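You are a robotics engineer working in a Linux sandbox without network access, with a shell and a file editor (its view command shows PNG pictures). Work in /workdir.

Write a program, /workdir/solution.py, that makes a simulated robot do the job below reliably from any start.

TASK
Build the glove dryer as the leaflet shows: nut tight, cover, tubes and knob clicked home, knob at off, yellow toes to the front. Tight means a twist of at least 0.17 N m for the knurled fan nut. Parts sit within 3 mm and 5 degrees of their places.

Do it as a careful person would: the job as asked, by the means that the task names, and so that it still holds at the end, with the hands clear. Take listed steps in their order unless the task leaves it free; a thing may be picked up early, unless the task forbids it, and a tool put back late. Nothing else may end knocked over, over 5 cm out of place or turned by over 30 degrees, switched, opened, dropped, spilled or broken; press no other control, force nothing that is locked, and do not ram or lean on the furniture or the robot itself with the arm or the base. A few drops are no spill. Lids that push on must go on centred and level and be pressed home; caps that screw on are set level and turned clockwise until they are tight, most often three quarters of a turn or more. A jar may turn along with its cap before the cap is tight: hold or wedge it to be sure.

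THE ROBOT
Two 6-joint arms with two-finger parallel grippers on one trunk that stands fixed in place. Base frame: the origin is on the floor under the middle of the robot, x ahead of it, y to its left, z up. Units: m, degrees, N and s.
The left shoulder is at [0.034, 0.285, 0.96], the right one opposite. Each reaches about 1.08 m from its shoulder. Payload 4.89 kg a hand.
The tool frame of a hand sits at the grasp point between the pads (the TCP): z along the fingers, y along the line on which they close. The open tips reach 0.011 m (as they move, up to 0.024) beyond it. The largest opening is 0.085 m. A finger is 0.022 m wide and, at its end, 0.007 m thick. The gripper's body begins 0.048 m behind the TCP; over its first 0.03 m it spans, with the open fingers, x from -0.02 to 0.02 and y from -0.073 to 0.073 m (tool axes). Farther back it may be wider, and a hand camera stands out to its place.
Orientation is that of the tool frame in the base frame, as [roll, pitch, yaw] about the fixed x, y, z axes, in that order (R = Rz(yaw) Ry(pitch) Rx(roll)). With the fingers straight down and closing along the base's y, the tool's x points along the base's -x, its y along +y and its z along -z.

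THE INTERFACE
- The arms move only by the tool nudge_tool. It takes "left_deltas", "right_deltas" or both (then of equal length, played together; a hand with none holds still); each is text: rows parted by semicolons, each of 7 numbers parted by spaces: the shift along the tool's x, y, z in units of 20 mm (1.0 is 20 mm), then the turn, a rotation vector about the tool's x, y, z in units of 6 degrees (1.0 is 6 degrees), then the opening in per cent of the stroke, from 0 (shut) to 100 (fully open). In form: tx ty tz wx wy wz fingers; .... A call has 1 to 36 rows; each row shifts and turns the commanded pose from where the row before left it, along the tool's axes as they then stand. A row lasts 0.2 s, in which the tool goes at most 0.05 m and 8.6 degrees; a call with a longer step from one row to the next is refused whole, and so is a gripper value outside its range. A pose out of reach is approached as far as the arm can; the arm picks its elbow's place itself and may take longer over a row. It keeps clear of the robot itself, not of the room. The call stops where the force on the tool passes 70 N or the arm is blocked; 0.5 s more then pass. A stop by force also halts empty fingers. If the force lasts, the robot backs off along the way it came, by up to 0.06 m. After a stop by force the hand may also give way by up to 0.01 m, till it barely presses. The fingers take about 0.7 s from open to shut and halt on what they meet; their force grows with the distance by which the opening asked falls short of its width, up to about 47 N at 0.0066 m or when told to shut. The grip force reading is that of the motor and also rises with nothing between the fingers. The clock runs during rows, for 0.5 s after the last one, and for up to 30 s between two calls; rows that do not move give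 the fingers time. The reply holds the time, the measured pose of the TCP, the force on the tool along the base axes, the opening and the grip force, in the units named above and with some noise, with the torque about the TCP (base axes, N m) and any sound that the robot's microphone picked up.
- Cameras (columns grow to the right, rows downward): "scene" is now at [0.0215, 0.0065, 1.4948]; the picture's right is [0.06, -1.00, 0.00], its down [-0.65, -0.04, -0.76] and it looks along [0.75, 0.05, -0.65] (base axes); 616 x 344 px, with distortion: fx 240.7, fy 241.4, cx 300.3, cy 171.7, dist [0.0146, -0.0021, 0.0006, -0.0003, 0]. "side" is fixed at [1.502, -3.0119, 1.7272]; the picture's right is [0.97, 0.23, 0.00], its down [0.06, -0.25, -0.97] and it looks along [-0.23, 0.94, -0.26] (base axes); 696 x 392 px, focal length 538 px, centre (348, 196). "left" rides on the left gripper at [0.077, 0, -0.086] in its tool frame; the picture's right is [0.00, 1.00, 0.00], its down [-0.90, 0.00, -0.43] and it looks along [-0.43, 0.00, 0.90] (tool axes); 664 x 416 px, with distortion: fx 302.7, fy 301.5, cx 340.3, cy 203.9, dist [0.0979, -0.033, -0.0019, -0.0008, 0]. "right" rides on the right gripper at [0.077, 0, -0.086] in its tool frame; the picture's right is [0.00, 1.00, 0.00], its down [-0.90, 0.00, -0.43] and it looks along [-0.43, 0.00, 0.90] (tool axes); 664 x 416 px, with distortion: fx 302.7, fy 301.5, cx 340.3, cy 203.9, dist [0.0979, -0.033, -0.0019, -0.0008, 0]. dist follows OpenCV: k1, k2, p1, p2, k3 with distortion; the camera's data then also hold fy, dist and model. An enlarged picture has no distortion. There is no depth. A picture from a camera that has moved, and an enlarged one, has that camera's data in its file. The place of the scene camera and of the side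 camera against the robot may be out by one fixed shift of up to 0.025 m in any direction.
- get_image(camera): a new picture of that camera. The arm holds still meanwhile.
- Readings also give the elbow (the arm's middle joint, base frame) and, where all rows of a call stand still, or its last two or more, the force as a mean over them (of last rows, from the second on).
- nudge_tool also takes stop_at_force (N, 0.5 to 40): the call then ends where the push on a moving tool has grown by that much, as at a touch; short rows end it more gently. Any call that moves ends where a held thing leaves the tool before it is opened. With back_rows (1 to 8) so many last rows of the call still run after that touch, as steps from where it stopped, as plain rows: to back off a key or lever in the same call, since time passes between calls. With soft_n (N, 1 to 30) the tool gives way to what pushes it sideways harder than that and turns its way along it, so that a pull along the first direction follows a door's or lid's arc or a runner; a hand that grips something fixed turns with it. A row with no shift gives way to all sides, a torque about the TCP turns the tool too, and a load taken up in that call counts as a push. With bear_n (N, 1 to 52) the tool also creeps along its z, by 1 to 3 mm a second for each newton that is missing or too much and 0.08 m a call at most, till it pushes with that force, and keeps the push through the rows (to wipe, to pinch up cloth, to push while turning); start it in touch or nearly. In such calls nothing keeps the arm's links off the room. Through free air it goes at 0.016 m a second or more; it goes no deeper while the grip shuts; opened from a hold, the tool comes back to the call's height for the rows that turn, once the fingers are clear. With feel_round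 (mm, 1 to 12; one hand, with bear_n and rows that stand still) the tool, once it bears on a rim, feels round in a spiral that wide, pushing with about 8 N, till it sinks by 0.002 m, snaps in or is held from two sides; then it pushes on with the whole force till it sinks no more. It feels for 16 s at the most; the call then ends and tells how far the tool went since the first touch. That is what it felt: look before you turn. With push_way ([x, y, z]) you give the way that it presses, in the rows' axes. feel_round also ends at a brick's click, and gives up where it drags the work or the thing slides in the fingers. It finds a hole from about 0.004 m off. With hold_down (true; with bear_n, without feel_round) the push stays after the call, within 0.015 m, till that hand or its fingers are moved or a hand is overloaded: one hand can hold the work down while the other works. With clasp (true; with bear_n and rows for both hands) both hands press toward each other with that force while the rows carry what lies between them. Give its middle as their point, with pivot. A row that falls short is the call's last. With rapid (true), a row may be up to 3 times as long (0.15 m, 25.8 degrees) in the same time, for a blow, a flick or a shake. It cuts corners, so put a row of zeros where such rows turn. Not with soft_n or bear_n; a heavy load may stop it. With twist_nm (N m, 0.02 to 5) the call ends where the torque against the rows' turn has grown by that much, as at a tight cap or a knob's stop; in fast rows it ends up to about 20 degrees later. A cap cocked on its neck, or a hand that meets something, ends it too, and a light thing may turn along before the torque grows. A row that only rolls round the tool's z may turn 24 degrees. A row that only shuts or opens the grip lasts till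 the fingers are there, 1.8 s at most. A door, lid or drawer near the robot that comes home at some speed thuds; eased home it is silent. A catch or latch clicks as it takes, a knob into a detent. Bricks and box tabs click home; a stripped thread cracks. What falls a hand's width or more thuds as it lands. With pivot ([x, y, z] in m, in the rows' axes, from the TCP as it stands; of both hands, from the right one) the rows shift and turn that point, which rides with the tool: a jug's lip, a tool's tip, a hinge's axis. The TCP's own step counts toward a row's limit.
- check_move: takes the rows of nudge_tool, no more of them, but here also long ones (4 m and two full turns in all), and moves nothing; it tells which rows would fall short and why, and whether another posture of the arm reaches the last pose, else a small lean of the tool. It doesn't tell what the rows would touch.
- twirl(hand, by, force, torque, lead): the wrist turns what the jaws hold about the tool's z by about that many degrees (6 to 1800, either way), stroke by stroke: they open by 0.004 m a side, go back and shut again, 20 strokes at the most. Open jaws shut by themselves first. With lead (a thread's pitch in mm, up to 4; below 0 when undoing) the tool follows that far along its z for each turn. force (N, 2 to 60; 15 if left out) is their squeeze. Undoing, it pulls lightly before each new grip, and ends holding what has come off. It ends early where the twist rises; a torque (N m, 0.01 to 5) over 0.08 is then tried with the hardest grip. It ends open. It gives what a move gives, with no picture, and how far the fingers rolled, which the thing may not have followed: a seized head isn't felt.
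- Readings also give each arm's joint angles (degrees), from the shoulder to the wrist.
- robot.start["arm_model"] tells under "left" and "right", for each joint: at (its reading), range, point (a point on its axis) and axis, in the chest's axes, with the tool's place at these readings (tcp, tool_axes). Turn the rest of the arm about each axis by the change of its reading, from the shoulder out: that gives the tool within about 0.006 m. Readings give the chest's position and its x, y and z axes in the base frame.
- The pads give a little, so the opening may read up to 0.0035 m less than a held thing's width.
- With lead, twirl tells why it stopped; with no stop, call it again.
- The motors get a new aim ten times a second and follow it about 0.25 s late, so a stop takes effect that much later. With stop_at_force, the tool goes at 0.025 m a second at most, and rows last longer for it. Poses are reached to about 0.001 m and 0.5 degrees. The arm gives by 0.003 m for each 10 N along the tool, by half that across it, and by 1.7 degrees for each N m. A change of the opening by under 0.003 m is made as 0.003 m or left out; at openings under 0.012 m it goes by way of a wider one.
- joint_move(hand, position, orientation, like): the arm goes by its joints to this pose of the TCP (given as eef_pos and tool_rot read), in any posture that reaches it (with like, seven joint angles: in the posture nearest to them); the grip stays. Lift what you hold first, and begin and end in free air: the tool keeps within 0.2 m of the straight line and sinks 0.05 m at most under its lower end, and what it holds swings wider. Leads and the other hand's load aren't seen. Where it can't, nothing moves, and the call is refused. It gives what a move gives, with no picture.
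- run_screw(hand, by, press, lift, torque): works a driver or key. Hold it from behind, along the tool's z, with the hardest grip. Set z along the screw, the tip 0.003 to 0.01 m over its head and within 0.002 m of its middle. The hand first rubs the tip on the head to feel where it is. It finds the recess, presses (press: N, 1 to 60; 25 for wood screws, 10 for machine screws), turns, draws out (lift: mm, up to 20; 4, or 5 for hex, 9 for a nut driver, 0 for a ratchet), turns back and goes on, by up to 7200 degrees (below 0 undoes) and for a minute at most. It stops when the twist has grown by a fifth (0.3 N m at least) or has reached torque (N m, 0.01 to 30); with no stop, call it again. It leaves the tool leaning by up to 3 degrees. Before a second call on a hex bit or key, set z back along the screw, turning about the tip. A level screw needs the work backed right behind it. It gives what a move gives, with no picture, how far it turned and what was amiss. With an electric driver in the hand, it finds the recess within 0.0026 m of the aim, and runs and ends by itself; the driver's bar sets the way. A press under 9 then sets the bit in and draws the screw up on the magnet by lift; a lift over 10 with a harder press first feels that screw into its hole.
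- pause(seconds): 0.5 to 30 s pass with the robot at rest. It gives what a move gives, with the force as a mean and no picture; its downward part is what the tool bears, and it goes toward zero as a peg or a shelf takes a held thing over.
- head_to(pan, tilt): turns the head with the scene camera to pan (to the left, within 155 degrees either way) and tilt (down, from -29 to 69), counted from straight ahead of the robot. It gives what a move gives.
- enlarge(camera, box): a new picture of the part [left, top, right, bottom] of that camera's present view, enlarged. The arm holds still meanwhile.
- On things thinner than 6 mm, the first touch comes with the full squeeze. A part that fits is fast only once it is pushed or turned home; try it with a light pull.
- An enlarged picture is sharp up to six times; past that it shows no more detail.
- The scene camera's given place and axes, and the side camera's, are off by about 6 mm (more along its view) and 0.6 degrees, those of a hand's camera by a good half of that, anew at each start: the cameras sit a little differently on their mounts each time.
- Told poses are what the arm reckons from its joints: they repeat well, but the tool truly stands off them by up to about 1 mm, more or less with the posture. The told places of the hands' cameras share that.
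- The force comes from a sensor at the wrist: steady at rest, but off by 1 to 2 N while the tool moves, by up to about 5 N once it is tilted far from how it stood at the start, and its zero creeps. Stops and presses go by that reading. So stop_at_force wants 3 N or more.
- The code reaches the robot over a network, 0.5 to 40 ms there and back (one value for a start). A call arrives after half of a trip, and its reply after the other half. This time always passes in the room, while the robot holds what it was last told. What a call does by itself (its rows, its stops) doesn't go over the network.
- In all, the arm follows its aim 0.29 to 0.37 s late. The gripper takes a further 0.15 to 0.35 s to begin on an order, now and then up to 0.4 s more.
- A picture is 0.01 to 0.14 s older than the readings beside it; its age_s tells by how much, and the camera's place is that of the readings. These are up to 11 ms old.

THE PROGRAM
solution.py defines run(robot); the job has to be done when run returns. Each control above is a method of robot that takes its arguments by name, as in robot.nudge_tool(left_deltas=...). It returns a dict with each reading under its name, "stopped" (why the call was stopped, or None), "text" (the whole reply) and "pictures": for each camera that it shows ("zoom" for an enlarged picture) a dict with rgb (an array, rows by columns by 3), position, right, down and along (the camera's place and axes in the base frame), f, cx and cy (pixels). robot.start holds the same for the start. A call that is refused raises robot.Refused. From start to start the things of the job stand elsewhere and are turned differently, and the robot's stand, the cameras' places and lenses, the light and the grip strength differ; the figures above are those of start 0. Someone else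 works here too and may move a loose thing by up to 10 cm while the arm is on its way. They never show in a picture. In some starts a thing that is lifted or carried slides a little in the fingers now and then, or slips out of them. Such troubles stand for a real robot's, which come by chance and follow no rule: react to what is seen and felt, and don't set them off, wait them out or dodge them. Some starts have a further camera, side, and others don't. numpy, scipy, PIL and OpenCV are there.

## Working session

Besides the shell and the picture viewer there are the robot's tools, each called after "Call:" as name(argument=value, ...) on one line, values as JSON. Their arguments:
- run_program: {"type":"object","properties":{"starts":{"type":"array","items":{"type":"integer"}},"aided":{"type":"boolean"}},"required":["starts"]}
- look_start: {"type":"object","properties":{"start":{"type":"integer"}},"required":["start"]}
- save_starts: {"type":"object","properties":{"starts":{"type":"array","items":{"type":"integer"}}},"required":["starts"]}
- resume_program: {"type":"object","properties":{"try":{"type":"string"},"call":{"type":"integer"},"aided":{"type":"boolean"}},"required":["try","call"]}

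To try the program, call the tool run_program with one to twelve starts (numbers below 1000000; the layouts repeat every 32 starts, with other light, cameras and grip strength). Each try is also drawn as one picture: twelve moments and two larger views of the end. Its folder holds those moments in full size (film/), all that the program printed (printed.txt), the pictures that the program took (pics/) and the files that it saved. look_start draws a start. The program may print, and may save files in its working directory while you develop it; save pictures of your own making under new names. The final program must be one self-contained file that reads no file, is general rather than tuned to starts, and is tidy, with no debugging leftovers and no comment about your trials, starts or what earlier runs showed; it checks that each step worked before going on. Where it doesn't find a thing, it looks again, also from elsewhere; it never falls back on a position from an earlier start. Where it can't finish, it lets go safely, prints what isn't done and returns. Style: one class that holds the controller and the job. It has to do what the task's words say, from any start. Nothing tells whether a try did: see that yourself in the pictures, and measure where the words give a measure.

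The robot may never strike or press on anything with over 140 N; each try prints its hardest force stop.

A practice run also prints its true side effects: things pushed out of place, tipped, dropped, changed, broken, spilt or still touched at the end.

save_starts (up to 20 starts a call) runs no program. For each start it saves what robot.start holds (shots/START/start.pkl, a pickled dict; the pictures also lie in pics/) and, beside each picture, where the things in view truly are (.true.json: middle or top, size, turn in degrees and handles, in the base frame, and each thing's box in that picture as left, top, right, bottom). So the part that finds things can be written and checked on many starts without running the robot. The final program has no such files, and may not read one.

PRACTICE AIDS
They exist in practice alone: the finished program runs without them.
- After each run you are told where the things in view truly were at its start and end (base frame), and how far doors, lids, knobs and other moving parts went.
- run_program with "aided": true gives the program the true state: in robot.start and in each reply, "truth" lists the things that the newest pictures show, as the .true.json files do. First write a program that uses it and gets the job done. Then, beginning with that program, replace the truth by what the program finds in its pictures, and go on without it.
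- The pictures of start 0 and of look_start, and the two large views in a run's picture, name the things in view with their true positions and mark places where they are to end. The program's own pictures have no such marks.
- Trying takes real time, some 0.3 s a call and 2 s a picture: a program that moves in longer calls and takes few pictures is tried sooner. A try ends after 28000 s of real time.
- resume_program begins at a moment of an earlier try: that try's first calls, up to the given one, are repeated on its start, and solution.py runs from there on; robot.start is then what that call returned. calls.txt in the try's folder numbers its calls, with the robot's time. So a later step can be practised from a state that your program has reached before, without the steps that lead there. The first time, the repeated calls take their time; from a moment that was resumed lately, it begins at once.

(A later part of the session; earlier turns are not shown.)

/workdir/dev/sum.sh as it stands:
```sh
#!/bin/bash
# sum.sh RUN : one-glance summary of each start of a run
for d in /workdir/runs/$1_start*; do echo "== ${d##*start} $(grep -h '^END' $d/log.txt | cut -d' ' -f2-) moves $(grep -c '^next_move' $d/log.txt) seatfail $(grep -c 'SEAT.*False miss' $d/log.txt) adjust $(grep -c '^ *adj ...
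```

Call:
run_program(starts=[162,224,206,164,209,173,170,181,191,194], aided=true)

```text
start 162: the program ran to its end; ended at 1185 s after 694 calls; force stops 0; side effects: none; picture: runs/021_start162/film.png
truly, at the start (base frame, m): glove dryer base middle [0.88, -0.216, 0.787], turned -45.0 degrees; fan middle [0.758, -0.366, 0.749], turned 126.0 degrees; air filter middle [0.457, 0.017, 0.759], turned 114.0 degrees; scent cartridge middle [0.688, -0.042, 0.76], turned 47.0 degrees; seal collar middle [0.587, 0.32, 0.746], turned 72.0 degrees; boot nozzle middle [0.419, 0.138, 0.77], turned 30.0 degrees; seal collar middle [0.75, 0.07, 0.746], turned -121.0 degrees; boot nozzle middle [0.997, -0.423, 0.77], turned 0.0 degrees; seal collar middle [0.555, -0.142, 0.746], turned -116.0 degrees; glove nozzle middle [0.865, 0.028, 0.781], turned 140.0 degrees; seal collar middle [0.6, 0.013, 0.746], turned -166.0 degrees; glove nozzle middle [0.911, -0.518, 0.781], turned -178.0 degrees; knurled fan nut middle [0.653, -0.302, 0.745], turned -121.0 degrees; fan cover middle [0.85, -0.43, 0.77], turned -142.0 degrees; timer knob middle [0.73, -0.284, 0.748], turned 13.0 degrees; long air tube middle [0.617, 0.218, 0.81], turned -119.0 degrees
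truly, at the end (base frame, m): glove dryer base middle [0.879, -0.217, 0.787], turned -37.0 degrees; fan middle [0.879, -0.217, 0.814], turned 134.0 degrees; air filter middle [0.879, -0.218, 0.82], turned 92.0 degrees; scent cartridge middle [0.924, -0.158, 0.821], turned 143.0 degrees; seal collar middle [0.759, -0.194, 0.807], turned 38.0 degrees; boot nozzle middle [0.978, -0.242, 0.963], turned -38.0 degrees; seal collar middle [0.936, -0.325, 0.807], turned -160.0 degrees; boot nozzle middle [0.826, -0.13, 0.963], turned -35.0 degrees; seal collar middle [0.835, -0.117, 0.807], turned -141.0 degrees; glove nozzle middle [0.76, -0.194, 0.915], turned 145.0 degrees; seal collar middle [0.987, -0.23, 0.807], turned -144.0 degrees; glove nozzle middle [0.935, -0.324, 0.915], turned 143.0 degrees; knurled fan nut middle [0.879, -0.217, 0.828], turned -123.0 degrees; fan cover middle [0.879, -0.217, 0.832], turned -121.0 degrees; timer knob middle [0.838, -0.272, 0.809], turned -37.0 degrees; long air tube middle [0.836, -0.116, 0.883], turned -155.0 degrees
t=1175 the glove dryer is built

start 224: the program ran to its end; ended at 1132 s after 644 calls; force stops 0; side effects: none; picture: runs/021_start224/film.png
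truly, at the start (base frame, m): glove dryer base middle [0.881, -0.188, 0.787], turned -90.0 degrees; fan middle [0.661, 0.283, 0.749], turned -28.0 degrees; air filter middle [0.728, 0.401, 0.759], turned 95.0 degrees; scent cartridge middle [0.857, 0.11, 0.76], turned -65.0 degrees; seal collar middle [0.646, 0.467, 0.746], turned -117.0 degrees; boot nozzle middle [0.748, 0.219, 0.77], turned 150.0 degrees; seal collar middle [0.918, 0.093, 0.746], turned 14.0 degrees; boot nozzle middle [0.814, -0.444, 0.77], turned 122.0 degrees; seal collar middle [0.748, 0.113, 0.746], turned 139.0 degrees; glove nozzle middle [0.837, 0.019, 0.781], turned 79.0 degrees; seal collar middle [0.815, 0.326, 0.746], turned -125.0 degrees; glove nozzle middle [0.72, -0.428, 0.781], turned -69.0 degrees; knurled fan nut middle [0.713, -0.015, 0.745], turned 147.0 degrees; fan cover middle [0.73, -0.287, 0.77], turned -179.0 degrees; timer knob middle [0.733, -0.19, 0.748], turned -44.0 degrees; long air tube middle [0.988, 0.259, 0.758], turned -174.0 degrees
truly, at the end (base frame, m): glove dryer base middle [0.881, -0.188, 0.787], turned -90.0 degrees; fan middle [0.881, -0.188, 0.814], turned -73.0 degrees; air filter middle [0.882, -0.188, 0.82], turned 37.0 degrees; scent cartridge middle [0.954, -0.188, 0.821], turned -90.0 degrees; seal collar middle [0.936, -0.283, 0.807], turned -178.0 degrees; boot nozzle middle [0.921, -0.283, 0.963], turned -90.0 degrees; seal collar middle [0.829, -0.078, 0.807], turned -1.0 degrees; boot nozzle middle [0.922, -0.094, 0.963], turned -90.0 degrees; seal collar middle [0.936, -0.093, 0.807], turned 138.0 degrees; glove nozzle middle [0.83, -0.298, 0.915], turned 88.0 degrees; seal collar middle [0.829, -0.298, 0.807], turned -170.0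 degrees; glove nozzle middle [0.83, -0.078, 0.915], turned 89.0 degrees; knurled fan nut middle [0.881, -0.188, 0.828], turned 121.0 degrees; fan cover middle [0.881, -0.188, 0.832], turned -179.0 degrees; timer knob middle [0.813, -0.188, 0.809], turned -90.0 degrees; long air tube middle [0.936, -0.283, 0.883], turned 133.0 degrees
t=310 trying again, as the filter sits awkwardly in the fingers
t=320 trying again, as the filter slipped out of the fingers
t=352 trying again, as the filter is not where it was seen
t=1132 the glove dryer is built

start 206: the program ran to its end; ended at 1092 s after 564 calls; force stops 0; side effects: none; picture: runs/021_start206/film.png
truly, at the start (base frame, m): glove dryer base middle [0.926, -0.143, 0.787], turned 86.0 degrees; fan middle [0.992, 0.069, 0.749], turned 171.0 degrees; air filter middle [0.626, 0.318, 0.759], turned -126.0 degrees; scent cartridge middle [0.731, -0.132, 0.76], turned -39.0 degrees; seal collar middle [0.746, 0.524, 0.746], turned -22.0 degrees; boot nozzle middle [0.861, 0.448, 0.77], turned -39.0 degrees; seal collar middle [0.817, 0.075, 0.746], turned 164.0 degrees; boot nozzle middle [0.897, -0.405, 0.77], turned -2.0 degrees; seal collar middle [0.757, 0.332, 0.746], turned 55.0 degrees; glove nozzle middle [0.732, 0.154, 0.781], turned -177.0 degrees; seal collar middle [0.661, 0.12, 0.746], turned 176.0 degrees; glove nozzle middle [0.812, -0.385, 0.781], turned -136.0 degrees; knurled fan nut middle [0.646, -0.039, 0.745], turned -167.0 degrees; fan cover middle [0.714, -0.271, 0.77], turned 175.0 degrees; timer knob middle [0.761, -0.068, 0.748], turned 150.0 degrees; long air tube middle [1.011, 0.327, 0.758], turned -29.0 degrees
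truly, at the end (base frame, m): glove dryer base middle [0.926, -0.143, 0.787], turned 87.0 degrees; fan middle [0.927, -0.142, 0.814], turned -177.0 degrees; air filter middle [0.926, -0.143, 0.82], turned -159.0 degrees; scent cartridge middle [0.854, -0.139, 0.821], turned -93.0 degrees; seal collar middle [0.866, -0.234, 0.807], turned -69.0 degrees; boot nozzle middle [0.879, -0.235, 0.963], turned 86.0 degrees; seal collar middle [0.971, -0.255, 0.807], turned 176.0 degrees; boot nozzle middle [0.892, -0.046, 0.963], turned 86.0 degrees; seal collar middle [0.876, -0.044, 0.807], turned 19.0 degrees; glove nozzle middle [0.971, -0.256, 0.915], turned 86.0 degrees; seal collar middle [0.985, -0.037, 0.807], turned -113.0 degrees; glove nozzle middle [0.985, -0.037, 0.915], turned 86.0 degrees; knurled fan nut middle [0.926, -0.143, 0.828], turned -152.0 degrees; fan cover middle [0.926, -0.143, 0.832], turned -173.0 degrees; timer knob middle [0.994, -0.147, 0.809], turned 87.0 degrees; long air tube middle [0.866, -0.234, 0.883], turned 147.0 degrees
t=111 trying again, as the fan nut is not where it was seen
t=1084 the glove dryer is built

start 164: the program ran to its end; ended at 1092 s after 562 calls; force stops 0; side effects: none; picture: runs/021_start164/film.png
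truly, at the start (base frame, m): glove dryer base middle [0.909, -0.158, 0.787], turned -98.0 degrees; fan middle [0.871, 0.06, 0.749], turned 8.0 degrees; air filter middle [0.829, 0.322, 0.759], turned -45.0 degrees; scent cartridge middle [0.876, 0.13, 0.76], turned 121.0 degrees; seal collar middle [0.814, 0.43, 0.746], turned -12.0 degrees; boot nozzle middle [0.942, 0.359, 0.77], turned 163.0 degrees; seal collar middle [0.669, 0.346, 0.746], turned 82.0 degrees; boot nozzle middle [0.788, -0.433, 0.77], turned -101.0 degrees; seal collar middle [0.685, 0.116, 0.746], turned -60.0 degrees; glove nozzle middle [1.044, 0.147, 0.781], turned -118.0 degrees; seal collar middle [0.8, 0.125, 0.746], turned -83.0 degrees; glove nozzle middle [0.696, -0.448, 0.781], turned 134.0 degrees; knurled fan nut middle [0.732, 0.046, 0.745], turned 160.0 degrees; fan cover middle [0.718, -0.228, 0.77], turned 80.0 degrees; timer knob middle [0.747, -0.007, 0.748], turned -72.0 degrees; long air tube middle [1.071, 0.343, 0.758], turned 85.0 degrees
truly, at the end (base frame, m): glove dryer base middle [0.909, -0.158, 0.787], turned -98.0 degrees; fan middle [0.91, -0.158, 0.814], turned 45.0 degrees; air filter middle [0.909, -0.158, 0.82], turned -83.0 degrees; scent cartridge middle [0.981, -0.167, 0.821], turned 82.0 degrees; seal collar middle [0.843, -0.26, 0.807], turned -113.0 degrees; boot nozzle middle [0.936, -0.257, 0.963], turned -98.0 degrees; seal collar middle [0.873, -0.041, 0.807], turned 59.0 degrees; boot nozzle middle [0.961, -0.069, 0.963], turned -98.0 degrees; seal collar middle [0.976, -0.071, 0.807], turned -67.0 degrees; glove nozzle middle [0.872, -0.042, 0.915], turned -98.0 degrees; seal collar middle [0.951, -0.259, 0.807], turned -120.0 degrees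; glove nozzle middle [0.843, -0.26, 0.915], turned -98.0 degrees; knurled fan nut middle [0.909, -0.158, 0.828], turned 137.0 degrees; fan cover middle [0.909, -0.158, 0.832], turned 88.0 degrees; timer knob middle [0.842, -0.148, 0.809], turned -99.0 degrees; long air tube middle [0.951, -0.259, 0.883], turned 176.0 degrees
t=118 trying again, as the fingers did not close on the fan nut as they should
t=1082 the glove dryer is built

start 209: the program ran to its end; ended at 1132 s after 587 calls; force stops 0; side effects: none; picture: runs/021_start209/film.png
truly, at the start (base frame, m): glove dryer base middle [0.883, -0.185, 0.787], turned -93.0 degrees; fan middle [0.717, 0.202, 0.749], turned -5.0 degrees; air filter middle [0.875, 0.195, 0.759], turned 60.0 degrees; scent cartridge middle [0.652, -0.018, 0.76], turned -52.0 degrees; seal collar middle [0.724, 0.435, 0.746], turned 123.0 degrees; boot nozzle middle [0.822, 0.386, 0.77], turned 127.0 degrees; seal collar middle [0.67, 0.132, 0.746], turned 3.0 degrees; boot nozzle middle [0.785, -0.433, 0.77], turned -132.0 degrees; seal collar middle [0.654, 0.327, 0.746], turned -143.0 degrees; glove nozzle middle [1.035, 0.065, 0.781], turned 24.0 degrees; seal collar middle [0.824, 0.295, 0.746], turned -145.0 degrees; glove nozzle middle [0.677, -0.404, 0.781], turned 112.0 degrees; knurled fan nut middle [0.725, -0.033, 0.745], turned -100.0 degrees; fan cover middle [0.702, -0.196, 0.77], turned -49.0 degrees; timer knob middle [0.686, -0.108, 0.748], turned -75.0 degrees; long air tube middle [0.966, 0.336, 0.758], turned -147.0 degrees
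truly, at the end (base frame, m): glove dryer base middle [0.883, -0.185, 0.787], turned -93.0 degrees; fan middle [0.883, -0.185, 0.814], turned 22.0 degrees; air filter middle [0.882, -0.185, 0.82], turned 27.0 degrees; scent cartridge middle [0.955, -0.188, 0.822], turned -93.0 degrees; seal collar middle [0.837, -0.072, 0.807], turned 88.0 degrees; boot nozzle middle [0.918, -0.281, 0.963], turned -93.0 degrees; seal collar middle [0.942, -0.093, 0.807], turned 1.0 degrees; boot nozzle middle [0.928, -0.092, 0.963], turned -93.0 degrees; seal collar middle [0.933, -0.282, 0.807], turned 165.0 degrees; glove nozzle middle [0.825, -0.292, 0.915], turned 87.0 degrees; seal collar middle [0.826, -0.292, 0.807], turned -150.0 degrees; glove nozzle middle [0.837, -0.072, 0.915], turned -93.0 degrees; knurled fan nut middle [0.883, -0.185, 0.828], turned -113.0 degrees; fan cover middle [0.883, -0.185, 0.832], turned -38.0 degrees; timer knob middle [0.815, -0.181, 0.809], turned -93.0 degrees; long air tube middle [0.933, -0.282, 0.883], turned -170.0 degrees
t=336 trying again, as the cover is not where it was seen
t=811 trying again, as the short tube sits awkwardly in the fingers
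t=1123 the glove dryer is built

start 173: the program ran to its end; ended at 1133 s after 600 calls; force stops 0; side effects: none; picture: runs/021_start173/film.png
truly, at the start (base frame, m): glove dryer base middle [0.887, -0.153, 0.787], turned -89.0 degrees; fan middle [0.958, 0.133, 0.749], turned 41.0 degrees; air filter middle [0.712, 0.423, 0.759], turned 81.0 degrees; scent cartridge middle [0.644, -0.07, 0.76], turned -170.0 degrees; seal collar middle [0.778, 0.157, 0.746], turned 160.0 degrees; boot nozzle middle [0.948, 0.388, 0.77], turned 142.0 degrees; seal collar middle [0.718, 0.276, 0.746], turned -51.0 degrees; boot nozzle middle [0.834, -0.408, 0.77], turned -6.0 degrees; seal collar middle [0.822, 0.336, 0.746], turned 3.0 degrees; glove nozzle middle [0.855, 0.071, 0.781], turned 81.0 degrees; seal collar middle [0.659, 0.001, 0.746], turned 12.0 degrees; glove nozzle middle [0.725, -0.386, 0.781], turned 100.0 degrees; knurled fan nut middle [0.716, 0.004, 0.745], turned 180.0 degrees; fan cover middle [0.72, -0.279, 0.77], turned -168.0 degrees; timer knob middle [0.707, -0.125, 0.748], turned -45.0 degrees; long air tube middle [0.939, 0.286, 0.81], turned 165.0 degrees
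truly, at the end (base frame, m): glove dryer base middle [0.887, -0.153, 0.787], turned -89.0 degrees; fan middle [0.887, -0.153, 0.814], turned 27.0 degrees; air filter middle [0.887, -0.152, 0.82], turned 17.0 degrees; scent cartridge middle [0.959, -0.151, 0.821], turned 91.0 degrees; seal collar middle [0.943, -0.247, 0.807], turned 132.0 degrees; boot nozzle middle [0.928, -0.247, 0.963], turned -89.0 degrees; seal collar middle [0.833, -0.043, 0.807], turned -79.0 degrees; boot nozzle middle [0.925, -0.057, 0.963], turned -89.0 degrees; seal collar middle [0.837, -0.264, 0.807], turned -42.0 degrees; glove nozzle middle [0.832, -0.044, 0.915], turned 91.0 degrees; seal collar middle [0.94, -0.057, 0.807], turned -135.0 degrees; glove nozzle middle [0.837, -0.263, 0.915], turned 88.0 degrees; knurled fan nut middle [0.887, -0.153, 0.828], turned 138.0 degrees; fan cover middle [0.887, -0.153, 0.832], turned -152.0 degrees; timer knob middle [0.819, -0.154, 0.809], turned -88.0 degrees; long air tube middle [0.94, -0.057, 0.883], turned 137.0 degrees
t=889 trying again, as the glove nozzle slipped out of the fingers
t=1133 the glove dryer is built

start 170: the program ran to its end; ended at 1089 s after 554 calls; force stops 0; side effects: none; picture: runs/021_start170/film.png
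truly, at the start (base frame, m): glove dryer base middle [0.866, -0.127, 0.787], turned -87.0 degrees; fan middle [0.664, 0.274, 0.749], turned -55.0 degrees; air filter middle [0.898, 0.125, 0.759], turned -104.0 degrees; scent cartridge middle [0.726, 0.073, 0.76], turned -92.0 degrees; seal collar middle [0.705, 0.456, 0.746], turned 5.0 degrees; boot nozzle middle [0.73, 0.38, 0.77], turned -110.0 degrees; seal collar middle [0.759, 0.236, 0.746], turned 176.0 degrees; boot nozzle middle [1.039, -0.148, 0.77], turned -25.0 degrees; seal collar middle [0.714, 0.151, 0.746], turned 150.0 degrees; glove nozzle middle [1.045, 0.342, 0.781], turned -4.0 degrees; seal collar middle [0.825, 0.364, 0.746], turned 28.0 degrees; glove nozzle middle [0.681, -0.407, 0.781], turned 41.0 degrees; knurled fan nut middle [0.819, 0.076, 0.745], turned -39.0 degrees; fan cover middle [0.828, -0.349, 0.77], turned -158.0 degrees; timer knob middle [0.693, -0.056, 0.748], turned -78.0 degrees; long air tube middle [0.936, 0.313, 0.81], turned 170.0 degrees
truly, at the end (base frame, m): glove dryer base middle [0.826, -0.154, 0.787], turned -88.0 degrees; fan middle [0.825, -0.154, 0.814], turned 158.0 degrees; air filter middle [0.826, -0.154, 0.82], turned -117.0 degrees; scent cartridge middle [0.898, -0.151, 0.821], turned -88.0 degrees; seal collar middle [0.778, -0.265, 0.807], turned 66.0 degrees; boot nozzle middle [0.862, -0.057, 0.963], turned -88.0 degrees; seal collar middle [0.883, -0.247, 0.807], turned -169.0 degrees; boot nozzle middle [0.869, -0.247, 0.963], turned -90.0 degrees; seal collar middle [0.878, -0.058, 0.807], turned 136.0 degrees; glove nozzle middle [0.777, -0.266, 0.915], turned -88.0 degrees; seal collar middle [0.77, -0.046, 0.807], turned 0.0 degrees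; glove nozzle middle [0.771, -0.045, 0.915], turned 92.0 degrees; knurled fan nut middle [0.826, -0.154, 0.828], turned -62.0 degrees; fan cover middle [0.826, -0.154, 0.832], turned -141.0 degrees; timer knob middle [0.758, -0.156, 0.809], turned -88.0 degrees; long air tube middle [0.877, -0.057, 0.883], turned 142.0 degrees
t=1080 the glove dryer is built

start 181: the program ran to its end; ended at 1044 s after 509 calls; force stops 0; side effects: none; picture: runs/021_start181/film.png
truly, at the start (base frame, m): glove dryer base middle [0.903, -0.14, 0.787], turned 101.0 degrees; fan middle [0.687, 0.159, 0.749], turned -99.0 degrees; air filter middle [0.846, 0.334, 0.759], turned -131.0 degrees; scent cartridge middle [0.746, -0.348, 0.76], turned 65.0 degrees; seal collar middle [0.868, 0.444, 0.746], turned 89.0 degrees; boot nozzle middle [0.976, 0.212, 0.77], turned 130.0 degrees; seal collar middle [0.759, 0.378, 0.746], turned 24.0 degrees; boot nozzle middle [0.808, -0.396, 0.77], turned 0.0 degrees; seal collar middle [0.756, 0.273, 0.746], turned -3.0 degrees; glove nozzle middle [0.683, 0.364, 0.781], turned -105.0 degrees; seal collar middle [0.769, 0.08, 0.746], turned -75.0 degrees; glove nozzle middle [0.723, -0.432, 0.781], turned 110.0 degrees; knurled fan nut middle [0.835, 0.059, 0.745], turned 141.0 degrees; fan cover middle [0.712, -0.23, 0.77], turned 90.0 degrees; timer knob middle [0.711, -0.043, 0.748], turned -77.0 degrees; long air tube middle [0.927, 0.336, 0.758], turned -25.0 degrees
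truly, at the end (base frame, m): glove dryer base middle [0.903, -0.14, 0.787], turned 101.0 degrees; fan middle [0.902, -0.14, 0.814], turned -118.0 degrees; air filter middle [0.902, -0.139, 0.82], turned 180.0 degrees; scent cartridge middle [0.831, -0.153, 0.821], turned 101.0 degrees; seal collar middle [0.83, -0.057, 0.807], turned 10.0 degrees; boot nozzle middle [0.881, -0.24, 0.963], turned 101.0 degrees; seal collar middle [0.867, -0.244, 0.807], turned 23.0 degrees; boot nozzle middle [0.845, -0.054, 0.963], turned 101.0 degrees; seal collar middle [0.974, -0.237, 0.807], turned -51.0 degrees; glove nozzle middle [0.933, -0.022, 0.915], turned 101.0 degrees; seal collar middle [0.933, -0.022, 0.807], turned -93.0 degrees; glove nozzle middle [0.974, -0.238, 0.915], turned 102.0 degrees; fan cover middle [0.903, -0.14, 0.832], turned 100.0 degrees; timer knob middle [0.969, -0.127, 0.809], turned 100.0 degrees; long air tube middle [0.866, -0.243, 0.883], turned 146.0 degrees; long air tube middle [0.831, -0.057, 0.883], turned -119.0 degrees
t=1044 the glove dryer is built

start 191: the program ran to its end; ended at 1093 s after 550 calls; force stops 0; side effects: none; picture: runs/021_start191/film.png
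truly, at the start (base frame, m): glove dryer base middle [0.87, -0.075, 0.787], turned -90.0 degrees; fan middle [0.74, 0.197, 0.749], turned 3.0 degrees; air filter middle [0.732, 0.526, 0.759], turned 128.0 degrees; scent cartridge middle [0.78, -0.321, 0.76], turned 173.0 degrees; seal collar middle [0.67, 0.317, 0.746], turned 21.0 degrees; boot nozzle middle [0.887, 0.515, 0.77], turned -159.0 degrees; seal collar middle [0.842, 0.289, 0.746], turned -174.0 degrees; boot nozzle middle [1.033, -0.254, 0.77], turned 112.0 degrees; seal collar middle [0.829, 0.205, 0.746], turned -151.0 degrees; glove nozzle middle [1.105, 0.478, 0.781], turned 27.0 degrees; seal collar middle [0.818, 0.123, 0.746], turned 165.0 degrees; glove nozzle middle [0.697, -0.334, 0.781], turned 21.0 degrees; knurled fan nut middle [0.728, 0.093, 0.745], turned 23.0 degrees; fan cover middle [0.682, -0.217, 0.77], turned 167.0 degrees; timer knob middle [0.659, -0.042, 0.748], turned -39.0 degrees; long air tube middle [0.877, 0.41, 0.81], turned 159.0 degrees
truly, at the end (base frame, m): glove dryer base middle [0.871, -0.076, 0.787], turned -91.0 degrees; fan middle [0.87, -0.077, 0.814], turned -13.0 degrees; air filter middle [0.871, -0.076, 0.82], turned 53.0 degrees; scent cartridge middle [0.943, -0.077, 0.821], turned -91.0 degrees; seal collar middle [0.924, -0.171, 0.807], turned 21.0 degrees; boot nozzle middle [0.912, 0.019, 0.963], turned -91.0 degrees; seal collar middle [0.927, 0.018, 0.807], turned 142.0 degrees; boot nozzle middle [0.91, -0.172, 0.963], turned -91.0 degrees; seal collar middle [0.818, -0.185, 0.807], turned 177.0 degrees; glove nozzle middle [0.818, -0.184, 0.915], turned 89.0 degrees; seal collar middle [0.82, 0.034, 0.807], turned -138.0 degrees; glove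 nozzle middle [0.82, 0.034, 0.915], turned 88.0 degrees; knurled fan nut middle [0.871, -0.076, 0.828], turned 29.0 degrees; fan cover middle [0.871, -0.076, 0.832], turned -179.0 degrees; timer knob middle [0.803, -0.075, 0.809], turned -91.0 degrees; long air tube middle [0.927, 0.018, 0.883], turned 128.0 degrees
t=689 trying again, as the short tube is not where it was seen
t=1084 the glove dryer is built

start 194: the program ran to its end; ended at 1174 s after 659 calls; force stops 0; side effects: none; picture: runs/021_start194/film.png
truly, at the start (base frame, m): glove dryer base middle [0.88, -0.215, 0.787], turned -45.0 degrees; fan middle [0.758, -0.366, 0.749], turned 126.0 degrees; air filter middle [0.457, 0.017, 0.759], turned 114.0 degrees; scent cartridge middle [0.688, -0.042, 0.76], turned 47.0 degrees; seal collar middle [0.587, 0.32, 0.746], turned 72.0 degrees; boot nozzle middle [0.419, 0.138, 0.77], turned 30.0 degrees; seal collar middle [0.75, 0.07, 0.746], turned -121.0 degrees; boot nozzle middle [0.998, -0.423, 0.77], turned 0.0 degrees; seal collar middle [0.555, -0.142, 0.746], turned -116.0 degrees; glove nozzle middle [0.865, 0.028, 0.781], turned 140.0 degrees; seal collar middle [0.6, 0.013, 0.746], turned -166.0 degrees; glove nozzle middle [0.912, -0.518, 0.781], turned -178.0 degrees; knurled fan nut middle [0.653, -0.302, 0.745], turned -121.0 degrees; fan cover middle [0.85, -0.429, 0.77], turned -142.0 degrees; timer knob middle [0.73, -0.284, 0.748], turned 13.0 degrees; long air tube middle [0.617, 0.218, 0.81], turned -119.0 degrees
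truly, at the end (base frame, m): glove dryer base middle [0.881, -0.216, 0.787], turned -37.0 degrees; fan middle [0.88, -0.216, 0.814], turned 133.0 degrees; air filter middle [0.881, -0.216, 0.82], turned 90.0 degrees; scent cartridge middle [0.925, -0.158, 0.821], turned 143.0 degrees; seal collar middle [0.762, -0.191, 0.807], turned 38.0 degrees; boot nozzle middle [0.98, -0.242, 0.963], turned -38.0 degrees; seal collar middle [0.936, -0.325, 0.807], turned -161.0 degrees; boot nozzle middle [0.83, -0.127, 0.963], turned -37.0 degrees; seal collar middle [0.838, -0.115, 0.807], turned -139.0 degrees; glove nozzle middle [0.762, -0.191, 0.915], turned 143.0 degrees; seal collar middle [0.99, -0.23, 0.807], turned -144.0 degrees; glove nozzle middle [0.936, -0.324, 0.915], turned 143.0 degrees; knurled fan nut middle [0.881, -0.216, 0.828], turned -123.0 degrees; fan cover middle [0.881, -0.216, 0.832], turned -121.0 degrees; timer knob middle [0.84, -0.27, 0.809], turned -37.0 degrees; long air tube middle [0.839, -0.114, 0.883], turned -141.0 degrees
t=1170 the glove dryer is built
```

```bash
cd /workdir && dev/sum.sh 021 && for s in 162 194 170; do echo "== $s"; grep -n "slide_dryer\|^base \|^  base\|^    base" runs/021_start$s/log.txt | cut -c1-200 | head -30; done
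```

```text
== 162 t 1185 calls 694 views 268 cpu 155 real 2132 MB 232 moves 20 seatfail 0 adjust 2 presshome 0 feel 3 blocked 0 thud 0
== 164 t 1092 calls 562 views 171 cpu 97 real 1802 MB 226 moves 22 seatfail 0 adjust 0 presshome 0 feel 2 blocked 0 thud 0
== 170 t 1089 calls 554 views 170 cpu 121 real 1846 MB 230 moves 21 seatfail 0 adjust 0 presshome 0 feel 3 blocked 0 thud 0
== 173 t 1133 calls 600 views 203 cpu 141 real 1893 MB 229 moves 22 seatfail 0 adjust 0 presshome 0 feel 1 blocked 0 thud 1
== 181 t 1044 calls 509 views 139 cpu 86 real 1735 MB 228 moves 21 seatfail 0 adjust 0 presshome 0 feel 3 blocked 0 thud 0
== 191 t 1093 calls 550 views 170 cpu 107 real 1846 MB 228 moves 21 seatfail 0 adjust 1 presshome 0 feel 5 blocked 0 thud 0
== 194 t 1174 calls 659 views 239 cpu 138 real 2098 MB 242 moves 20 seatfail 0 adjust 2 presshome 1 feel 2 blocked 0 thud 0
== 206 t 1092 calls 564 views 173 cpu 98 real 1725 MB 229 moves 22 seatfail 0 adjust 0 presshome 1 feel 1 blocked 0 thud 0
== 209 t 1132 calls 587 views 176 cpu 103 real 1926 MB 228 moves 24 seatfail 0 adjust 0 presshome 0 feel 4 blocked 0 thud 0
== 224 t 1132 calls 644 views 217 cpu 110 real 1776 MB 230 moves 25 seatfail 0 adjust 1 presshome 0 feel 0 blocked 0 thud 0
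== 162
39:  base <0.8808 -0.2151 0.7403 l0 h-45> est-true [0.8 0.9 0.3] yaw 0.0 parts 18 of 18
77:  base [view45] fit(sup 0.56 match 0.85 seen 308 vals [-0.1 -0.1 -0.  -0.  -0.   0.1 -0. ]) est-true [0.7 0.8 0.3] yaw 0.1
90:  base [view46] fit(sup 0.56 match 0.72 seen 362 vals [ 0.1  0.  -0.  -0.   0.   0.  -0. ]) est-true [0.7 0.9 0.3] yaw 0.1
112:  base [view48] fit(sup 0.64 match 0.80 seen 288 vals [ 0.1 -0.  -0.   0.   0.   0.1 -0. ]) est-true [0.8 0.8 0.3] yaw 0.2
127:  base [view49] fit(sup 0.64 match 0.85 seen 384 vals [-0.4  0.2 -0.   0.  -0.  -0.1 -0. ]) est-true [0.4 0.  0.3] yaw 0.1
150:  base [view51] fit(sup 0.62 match 0.81 seen 249 vals [-0.  -0.2 -0.  -0.   0.   0.  -0. ]) est-true [ 0.4 -0.1  0.3] yaw 0.1
162:  base [view52] fit(sup 0.59 match 0.85 seen 330 vals [-0.1  0.2 -0.  -0.   0.   0.  -0. ]) est-true [0.3 0.1 0.3] yaw 0.1
185:  base [view54] fit(sup 0.62 match 0.95 seen 201 vals [ 0.4  0.3 -0.  -0.  -0.   0.1 -0. ]) est-true [0.7 0.4 0.3] yaw 0.2
200:  base [view55] fit(sup 0.59 match 0.93 seen 219 vals [-0.2 -0.3 -0.  -0.   0.  -0.1 -0. ]) est-true [0.5 0.1 0.3] yaw 0.1
222:  base [view57] fit(sup 0.54 match 0.94 seen 254 vals [-0.2 -0.2 -0.  -0.   0.  -0.1 -0. ]) est-true [ 0.3 -0.   0.3] yaw 0.0
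239:  base [view58] fit(sup 0.57 match 0.96 seen 227 vals [-0.   0.2 -0.  -0.  -0.  -0.1 -0. ]) est-true [0.3 0.2 0.3] yaw -0.0
264:  base [view61] fit(sup 0.62 match 0.69 seen 159 vals [ 0.3  0.6  0.   0.  -0.   0.2  0. ]) est-true [0.6 0.8 0.3] yaw 0.1
278:  base [view62] fit(sup 0.58 match 0.80 seen 186 vals [ 0.2 -0.1 -0.   0.  -0.   0.  -0. ]) est-true [0.8 0.7 0.3] yaw 0.1
283:slide_dryer([. .])
287:  base [view64] fit(sup 0.56 match 0.85 seen 256 vals [-0.4 -0.5 -0.  -0.  -0.  -0.  -0. ]) est-true [0.4 0.2 0.3] yaw 0.1
314:    base [8] fit(sup 0.56 match 0.81 seen 2330 vals [ 1.1 -0.1 -0.   0.   0.   2.4 -0. ]) est-true [0.9 0.5 0.3] yaw 0.5
315:  base <0.7669 -0.2705 0.7403 l0 h-43> est-true [0.9 0.5 0.3] yaw 0.5 parts 12 of 12
370:    base [8] fit(sup 0.52 match 0.82 seen 2167 vals [ 0.2  0.  -0.   0.  -0.  -0.  -0. ]) est-true [1.1 0.6 0.3] yaw 0.5
371:  base <0.7671 -0.2704 0.7403 l0 h-43> est-true [1.1 0.6 0.3] yaw 0.5 parts 12 of 12
429:    base [8] fit(sup 0.55 match 0.79 seen 2173 vals [-0.1 -0.2 -0.   0.   0.   0.  -0. ]) est-true [0.9 0.4 0.3] yaw 0.5
430:  base <0.7669 -0.2706 0.7403 l0 h-43> est-true [0.9 0.4 0.3] yaw 0.5 parts 12 of 12
464:  base [view166] fit(sup 0.54 match 0.90 seen 170 vals [-0.1 -0.3 -0.   0.  -0.   0.2 -0. ]) est-true [0.8 0.1 0.3] yaw 0.6
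476:  base [view167] fit(sup 0.53 match 0.82 seen 203 vals [-0.3  0.1 -0.   0.  -0.  -0.  -0. ]) est-true [0.6 0.2 0.3] yaw 0.6
500:  base [view169] fit(sup 0.53 match 0.88 seen 195 vals [-0.3 -0.   0.   0.   0.  -0.2  0. ]) est-true [0.3 0.2 0.3] yaw 0.4
513:  base [view170] fit(sup 0.53 match 0.88 seen 196 vals [ 0.1 -0.   0.   0.   0.  -0.   0. ]) est-true [0.4 0.2 0.3] yaw 0.4
537:  base [view172] fit(sup 0.59 match 0.93 seen 264 vals [-0.4  0.1 -0.   0.   0.   0.2 -0. ]) est-true [0.  0.3 0.3] yaw 0.6
550:  base [view173] fit(sup 0.57 match 0.95 seen 260 vals [ 0.  -0.3 -0.   0.   0.  -0.  -0. ]) est-true [ 0.  -0.   0.3] yaw 0.5
575:  base [view175] fit(sup 0.61 match 0.83 seen 145 vals [ 2.  -0.9  0.   0.   0.  -0.1  0. ]) est-true [ 2.1 -0.9  0.3] yaw 0.4
589:  base [view176] fit(sup 0.58 match 0.84 seen 178 vals [-0.   0.3  0.  -0.   0.  -0.1  0. ]) est-true [ 2.  -0.6  0.3] yaw 0.4
613:  base [view178] fit(sup 0.64 match 0.79 seen 254 vals [-1.5  0.7 -0.   0.  -0.   0.1 -0. ]) est-true [0.5 0.1 0.3] yaw 0.5
== 194
39:  base <0.8801 -0.2156 0.7397 l0 h-45> est-true [ 0.1 -0.6 -0.3] yaw -0.0 parts 18 of 18
77:  base [view45] fit(sup 0.64 match 0.82 seen 320 vals [ 0.3  0.4  0.  -0.   0.   0.   0. ]) est-true [ 0.4 -0.3 -0.3] yaw -0.0
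90:  base [view46] fit(sup 0.62 match 0.57 seen 355 vals [-0.1  0.3  0.  -0.   0.  -0.1  0. ]) est-true [ 0.3  0.  -0.3] yaw -0.1
112:  base [view48] fit(sup 0.64 match 0.73 seen 288 vals [-0.3 -0.1  0.   0.   0.  -0.   0. ]) est-true [-0.  -0.1 -0.3] yaw -0.1
127:  base [view49] fit(sup 0.62 match 0.78 seen 382 vals [ 0.  -0.1  0.  -0.  -0.   0.2  0. ]) est-true [-0.  -0.1 -0.3] yaw 0.1
151:  base [view51] fit(sup 0.64 match 0.79 seen 248 vals [-0.   0.   0.  -0.   0.  -0.1  0. ]) est-true [-0.1 -0.1 -0.3] yaw -0.1
163:  base [view52] fit(sup 0.61 match 0.89 seen 317 vals [ 0.2  0.2  0.   0.   0.  -0.   0. ]) est-true [ 0.2  0.1 -0.3] yaw -0.1
186:  base [view54] fit(sup 0.65 match 0.96 seen 200 vals [-0.2  0.1  0.  -0.  -0.   0.   0. ]) est-true [ 0.   0.3 -0.3] yaw -0.0
201:  base [view55] fit(sup 0.62 match 0.93 seen 219 vals [-0.1 -0.2  0.   0.   0.   0.   0. ]) est-true [-0.1  0.  -0.3] yaw -0.0
223:  base [view57] fit(sup 0.52 match 0.97 seen 250 vals [ 0.3 -0.   0.  -0.  -0.  -0.1  0. ]) est-true [ 0.2  0.  -0.3] yaw -0.1
240:  base [view58] fit(sup 0.53 match 0.97 seen 227 vals [-0.  -0.2  0.   0.  -0.   0.1  0. ]) est-true [ 0.1 -0.1 -0.3] yaw -0.0
265:  base [view61] fit(sup 0.63 match 0.64 seen 159 vals [ 0.2  0.5  0.   0.  -0.   0.   0. ]) est-true [ 0.4  0.3 -0.3] yaw 0.0
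282:  base [view62] fit(sup 0.63 match 0.73 seen 183 vals [ 0.3  0.1  0.   0.  -0.  -0.   0. ]) est-true [ 0.6  0.5 -0.3] yaw 0.0
302:  base [view64] fit(sup 0.58 match 0.77 seen 171 vals [-0.2 -0.1  0.   0.   0.  -0.1  0. ]) est-true [ 0.4  0.4 -0.3] yaw -0.1
319:  base [view66] fit(sup 0.55 match 0.59 seen 180 vals [ 0.3 -0.4  0.   0.   0.  -0.   0. ]) est-true [ 0.7 -0.  -0.3] yaw -0.1
324:slide_dryer([. .])
328:  base [view68] fit(sup 0.58 match 0.88 seen 261 vals [-0.8  0.1  0.   0.   0.   0.1  0. ]) est-true [-0.   0.1 -0.3] yaw 0.0
356:    base [8] fit(sup 0.57 match 0.80 seen 2214 vals [ 0.8 -0.6  0.  -0.   0.   1.2 -0. ]) est-true [-0.4  0.3 -0.3] yaw 0.3
357:  base <0.7656 -0.2707 0.7397 l0 h-44> est-true [-0.4  0.3 -0.3] yaw 0.3 parts 12 of 12
439:    base [8] fit(sup 0.53 match 0.84 seen 2142 vals [ 0.  -0.4  0.   0.  -0.   0.  -0. ]) est-true [-0.4 -0.1 -0.3] yaw 0.3
440:  base <0.7656 -0.2711 0.7397 l0 h-44> est-true [-0.4 -0.1 -0.3] yaw 0.3 parts 12 of 12
475:  base [view138] fit(sup 0.56 match 0.86 seen 164 vals [0.4 0.1 0.  0.  0.  0.1 0. ]) est-true [-0.   0.1 -0.3] yaw 0.4
486:  base [view139] fit(sup 0.56 match 0.81 seen 197 vals [0.  0.2 0.  0.  0.  0.1 0. ]) est-true [ 0.   0.2 -0.3] yaw 0.4
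509:  base [view141] fit(sup 0.55 match 0.87 seen 211 vals [ 0.4  0.9  0.  -0.  -0.  -0.3  0. ]) est-true [ 0.4  1.1 -0.3] yaw 0.1
522:  base [view142] fit(sup 0.57 match 0.79 seen 197 vals [-0.1 -0.   0.  -0.   0.  -0.   0. ]) est-true [ 0.3  1.1 -0.3] yaw 0.1
548:  base [view144] fit(sup 0.59 match 0.77 seen 147 vals [-0.1 -1.2  0.  -0.  -0.   0.2  0. ]) est-true [ 0.2 -0.1 -0.3] yaw 0.3
561:  base [view145] fit(sup 0.59 match 0.82 seen 184 vals [ 0.1 -0.   0.  -0.   0.   0.   0. ]) est-true [ 0.3 -0.1 -0.3] yaw 0.3
587:  base [view147] fit(sup 0.62 match 0.81 seen 288 vals [-0.1  0.6  0.  -0.   0.  -0.2  0. ]) est-true [ 0.2  0.4 -0.3] yaw 0.2
598:  base [view148] fit(sup 0.61 match 0.84 seen 291 vals [ 0.2  0.1  0.  -0.  -0.  -0.1  0. ]) est-true [ 0.3  0.5 -0.3] yaw 0.1
622:  base [view150] fit(sup 0.64 match 0.61 seen 184 vals [ 0.  -0.8 -0.  -0.   0.   0.4 -0. ]) est-true [ 0.3 -0.3 -0.3] yaw 0.4
== 170
39:  base <0.8666 -0.1268 0.7402 l0 h-87> est-true [0.6 0.2 0.2] yaw 0.1 parts 18 of 18
104:    base [8] fit(sup 0.06 match 0.35 seen 3215 vals [-3.5 -0.8  0.   0.  -0.  -1.  -0. ]) est-true [37.1 26.4  0.2] yaw 0.1
105:    base [8] fit(sup 0.57 match 0.74 seen 3356 vals [-40.3 -27.    0.   -0.   -0.   -1.2  -0. ]) est-true [0.3 0.3 0.2] yaw -0.1
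106:  base <0.8263 -0.1537 0.7402 l0 h-88> est-true [0.3 0.3 0.2] yaw -0.1 parts 18 of 18
144:  base [view79] fit(sup 0.60 match 0.79 seen 279 vals [-0.5 -0.7  0.  -0.  -0.   0.   0. ]) est-true [-0.2 -0.4  0.2] yaw -0.1
157:  base [view80] fit(sup 0.55 match 0.48 seen 338 vals [ 0.1  0.   0.  -0.  -0.   0.1  0. ]) est-true [-0.1 -0.4  0.2] yaw -0.1
180:  base [view82] fit(sup 0.60 match 0.80 seen 292 vals [ 0.1  0.3  0.  -0.  -0.  -0.1  0. ]) est-true [-0.  -0.1  0.2] yaw -0.1
195:  base [view83] fit(sup 0.61 match 0.75 seen 370 vals [-0.  -0.2  0.  -0.  -0.   0.   0. ]) est-true [-0.  -0.4  0.2] yaw -0.1
219:  base [view85] fit(sup 0.63 match 0.80 seen 308 vals [ 0.9  0.2 -0.   0.  -0.   0.1 -0. ]) est-true [ 0.9 -0.2  0.2] yaw -0.1
231:  base [view86] fit(sup 0.62 match 0.55 seen 264 vals [-0.2  0.4  0.  -0.   0.  -0.2  0. ]) est-true [0.7 0.2 0.2] yaw -0.3
256:  base [view88] fit(sup 0.64 match 0.97 seen 208 vals [-0.7 -0.4 -0.   0.  -0.   0.1 -0. ]) est-true [ 0.  -0.2  0.2] yaw -0.2
271:  base [view89] fit(sup 0.60 match 0.88 seen 221 vals [ 0.3 -0.  -0.   0.  -0.   0.  -0. ]) est-true [ 0.3 -0.2  0.2] yaw -0.2
295:  base [view91] fit(sup 0.55 match 0.95 seen 232 vals [-0.5  0.   0.  -0.   0.   0.   0. ]) est-true [-0.2 -0.1  0.2] yaw -0.1
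312:  base [view92] fit(sup 0.53 match 0.96 seen 218 vals [ 0.5 -0.   0.  -0.  -0.  -0.   0. ]) est-true [ 0.3 -0.2  0.2] yaw -0.2
337:  base [view95] fit(sup 0.52 match 0.38 seen 134 vals [ 0.8 -0.4  0.   0.  -0.  -0.2  0. ]) est-true [ 1.1 -0.5  0.2] yaw -0.4
351:  base [view96] fit(sup 0.53 match 0.42 seen 193 vals [-0.2 -0.1  0.  -0.  -0.  -0.   0. ]) est-true [ 0.9 -0.6  0.2] yaw -0.4
377:  base [view99] fit(sup 0.43 match 0.94 seen 204 vals [-0.8  0.3  0.  -0.   0.   0.3  0. ]) est-true [ 0.1 -0.3  0.2] yaw -0.1
389:  base [view100] fit(sup 0.47 match 0.95 seen 213 vals [-0.2  0.3  0.  -0.   0.  -0.   0. ]) est-true [-0.1  0.1  0.2] yaw -0.1
411:  base [view102] fit(sup 0.53 match 0.73 seen 192 vals [-0.2  0.3  0.   0.  -0.  -0.1  0. ]) est-true [-0.3  0.4  0.2] yaw -0.2
423:  base [view103] fit(sup 0.50 match 0.76 seen 193 vals [-0.3  0.7  0.   0.   0.   0.1  0. ]) est-true [-0.6  1.1  0.2] yaw -0.1
448:  base [view105] fit(sup 0.65 match 0.81 seen 105 vals [ 1.8 -1.9  0.   0.   0.   0.  -0. ]) est-true [ 1.2 -0.8  0.2] yaw -0.1
461:  base [view106] fit(sup 0.64 match 0.77 seen 150 vals [ 0.1 -0.   0.  -0.   0.  -0.   0. ]) est-true [ 1.4 -0.8  0.2] yaw -0.1
486:  base [view108] fit(sup 0.60 match 0.63 seen 171 vals [-0.3  1.4 -0.   0.   0.  -0.1 -0. ]) est-true [1.1 0.6 0.2] yaw -0.2
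498:  base [view109] fit(sup 0.63 match 0.79 seen 159 vals [ 0.3  0.3 -0.  -0.   0.  -0.1 -0. ]) est-true [1.4 0.9 0.2] yaw -0.4
522:  base [view111] fit(sup 0.60 match 0.85 seen 247 vals [-0.8 -1.4  0.   0.   0.   0.1  0. ]) est-true [ 0.6 -0.5  0.2] yaw -0.2
537:  base [view112] fit(sup 0.60 match 0.84 seen 228 vals [-0.1  0.4 -0.   0.   0.   0.  -0. ]) est-true [ 0.6 -0.1  0.2] yaw -0.2
560:  base [view114] fit(sup 0.61 match 0.38 seen 178 vals [-0.4 -0.2 -0.   0.  -0.   0.  -0. ]) est-true [ 0.2 -0.3  0.2] yaw -0.2
576:  base [view115] fit(sup 0.57 match 0.44 seen 174 vals [-0.  -0.1 -0.  -0.  -0.   0.2 -0. ]) est-true [ 0.1 -0.4  0.2] yaw 0.0
600:  base [view117] fit(sup 0.58 match 0.77 seen 248 vals [-0.4  0.9  0.   0.  -0.  -0.3  0. ]) est-true [-0.3  0.5  0.2] yaw -0.2
616:  base [view118] fit(sup 0.54 match 0.80 seen 175 vals [ 0.2 -0.2  0.   0.   0.   0.   0. ]) est-true [-0.   0.3  0.2] yaw -0.2
```

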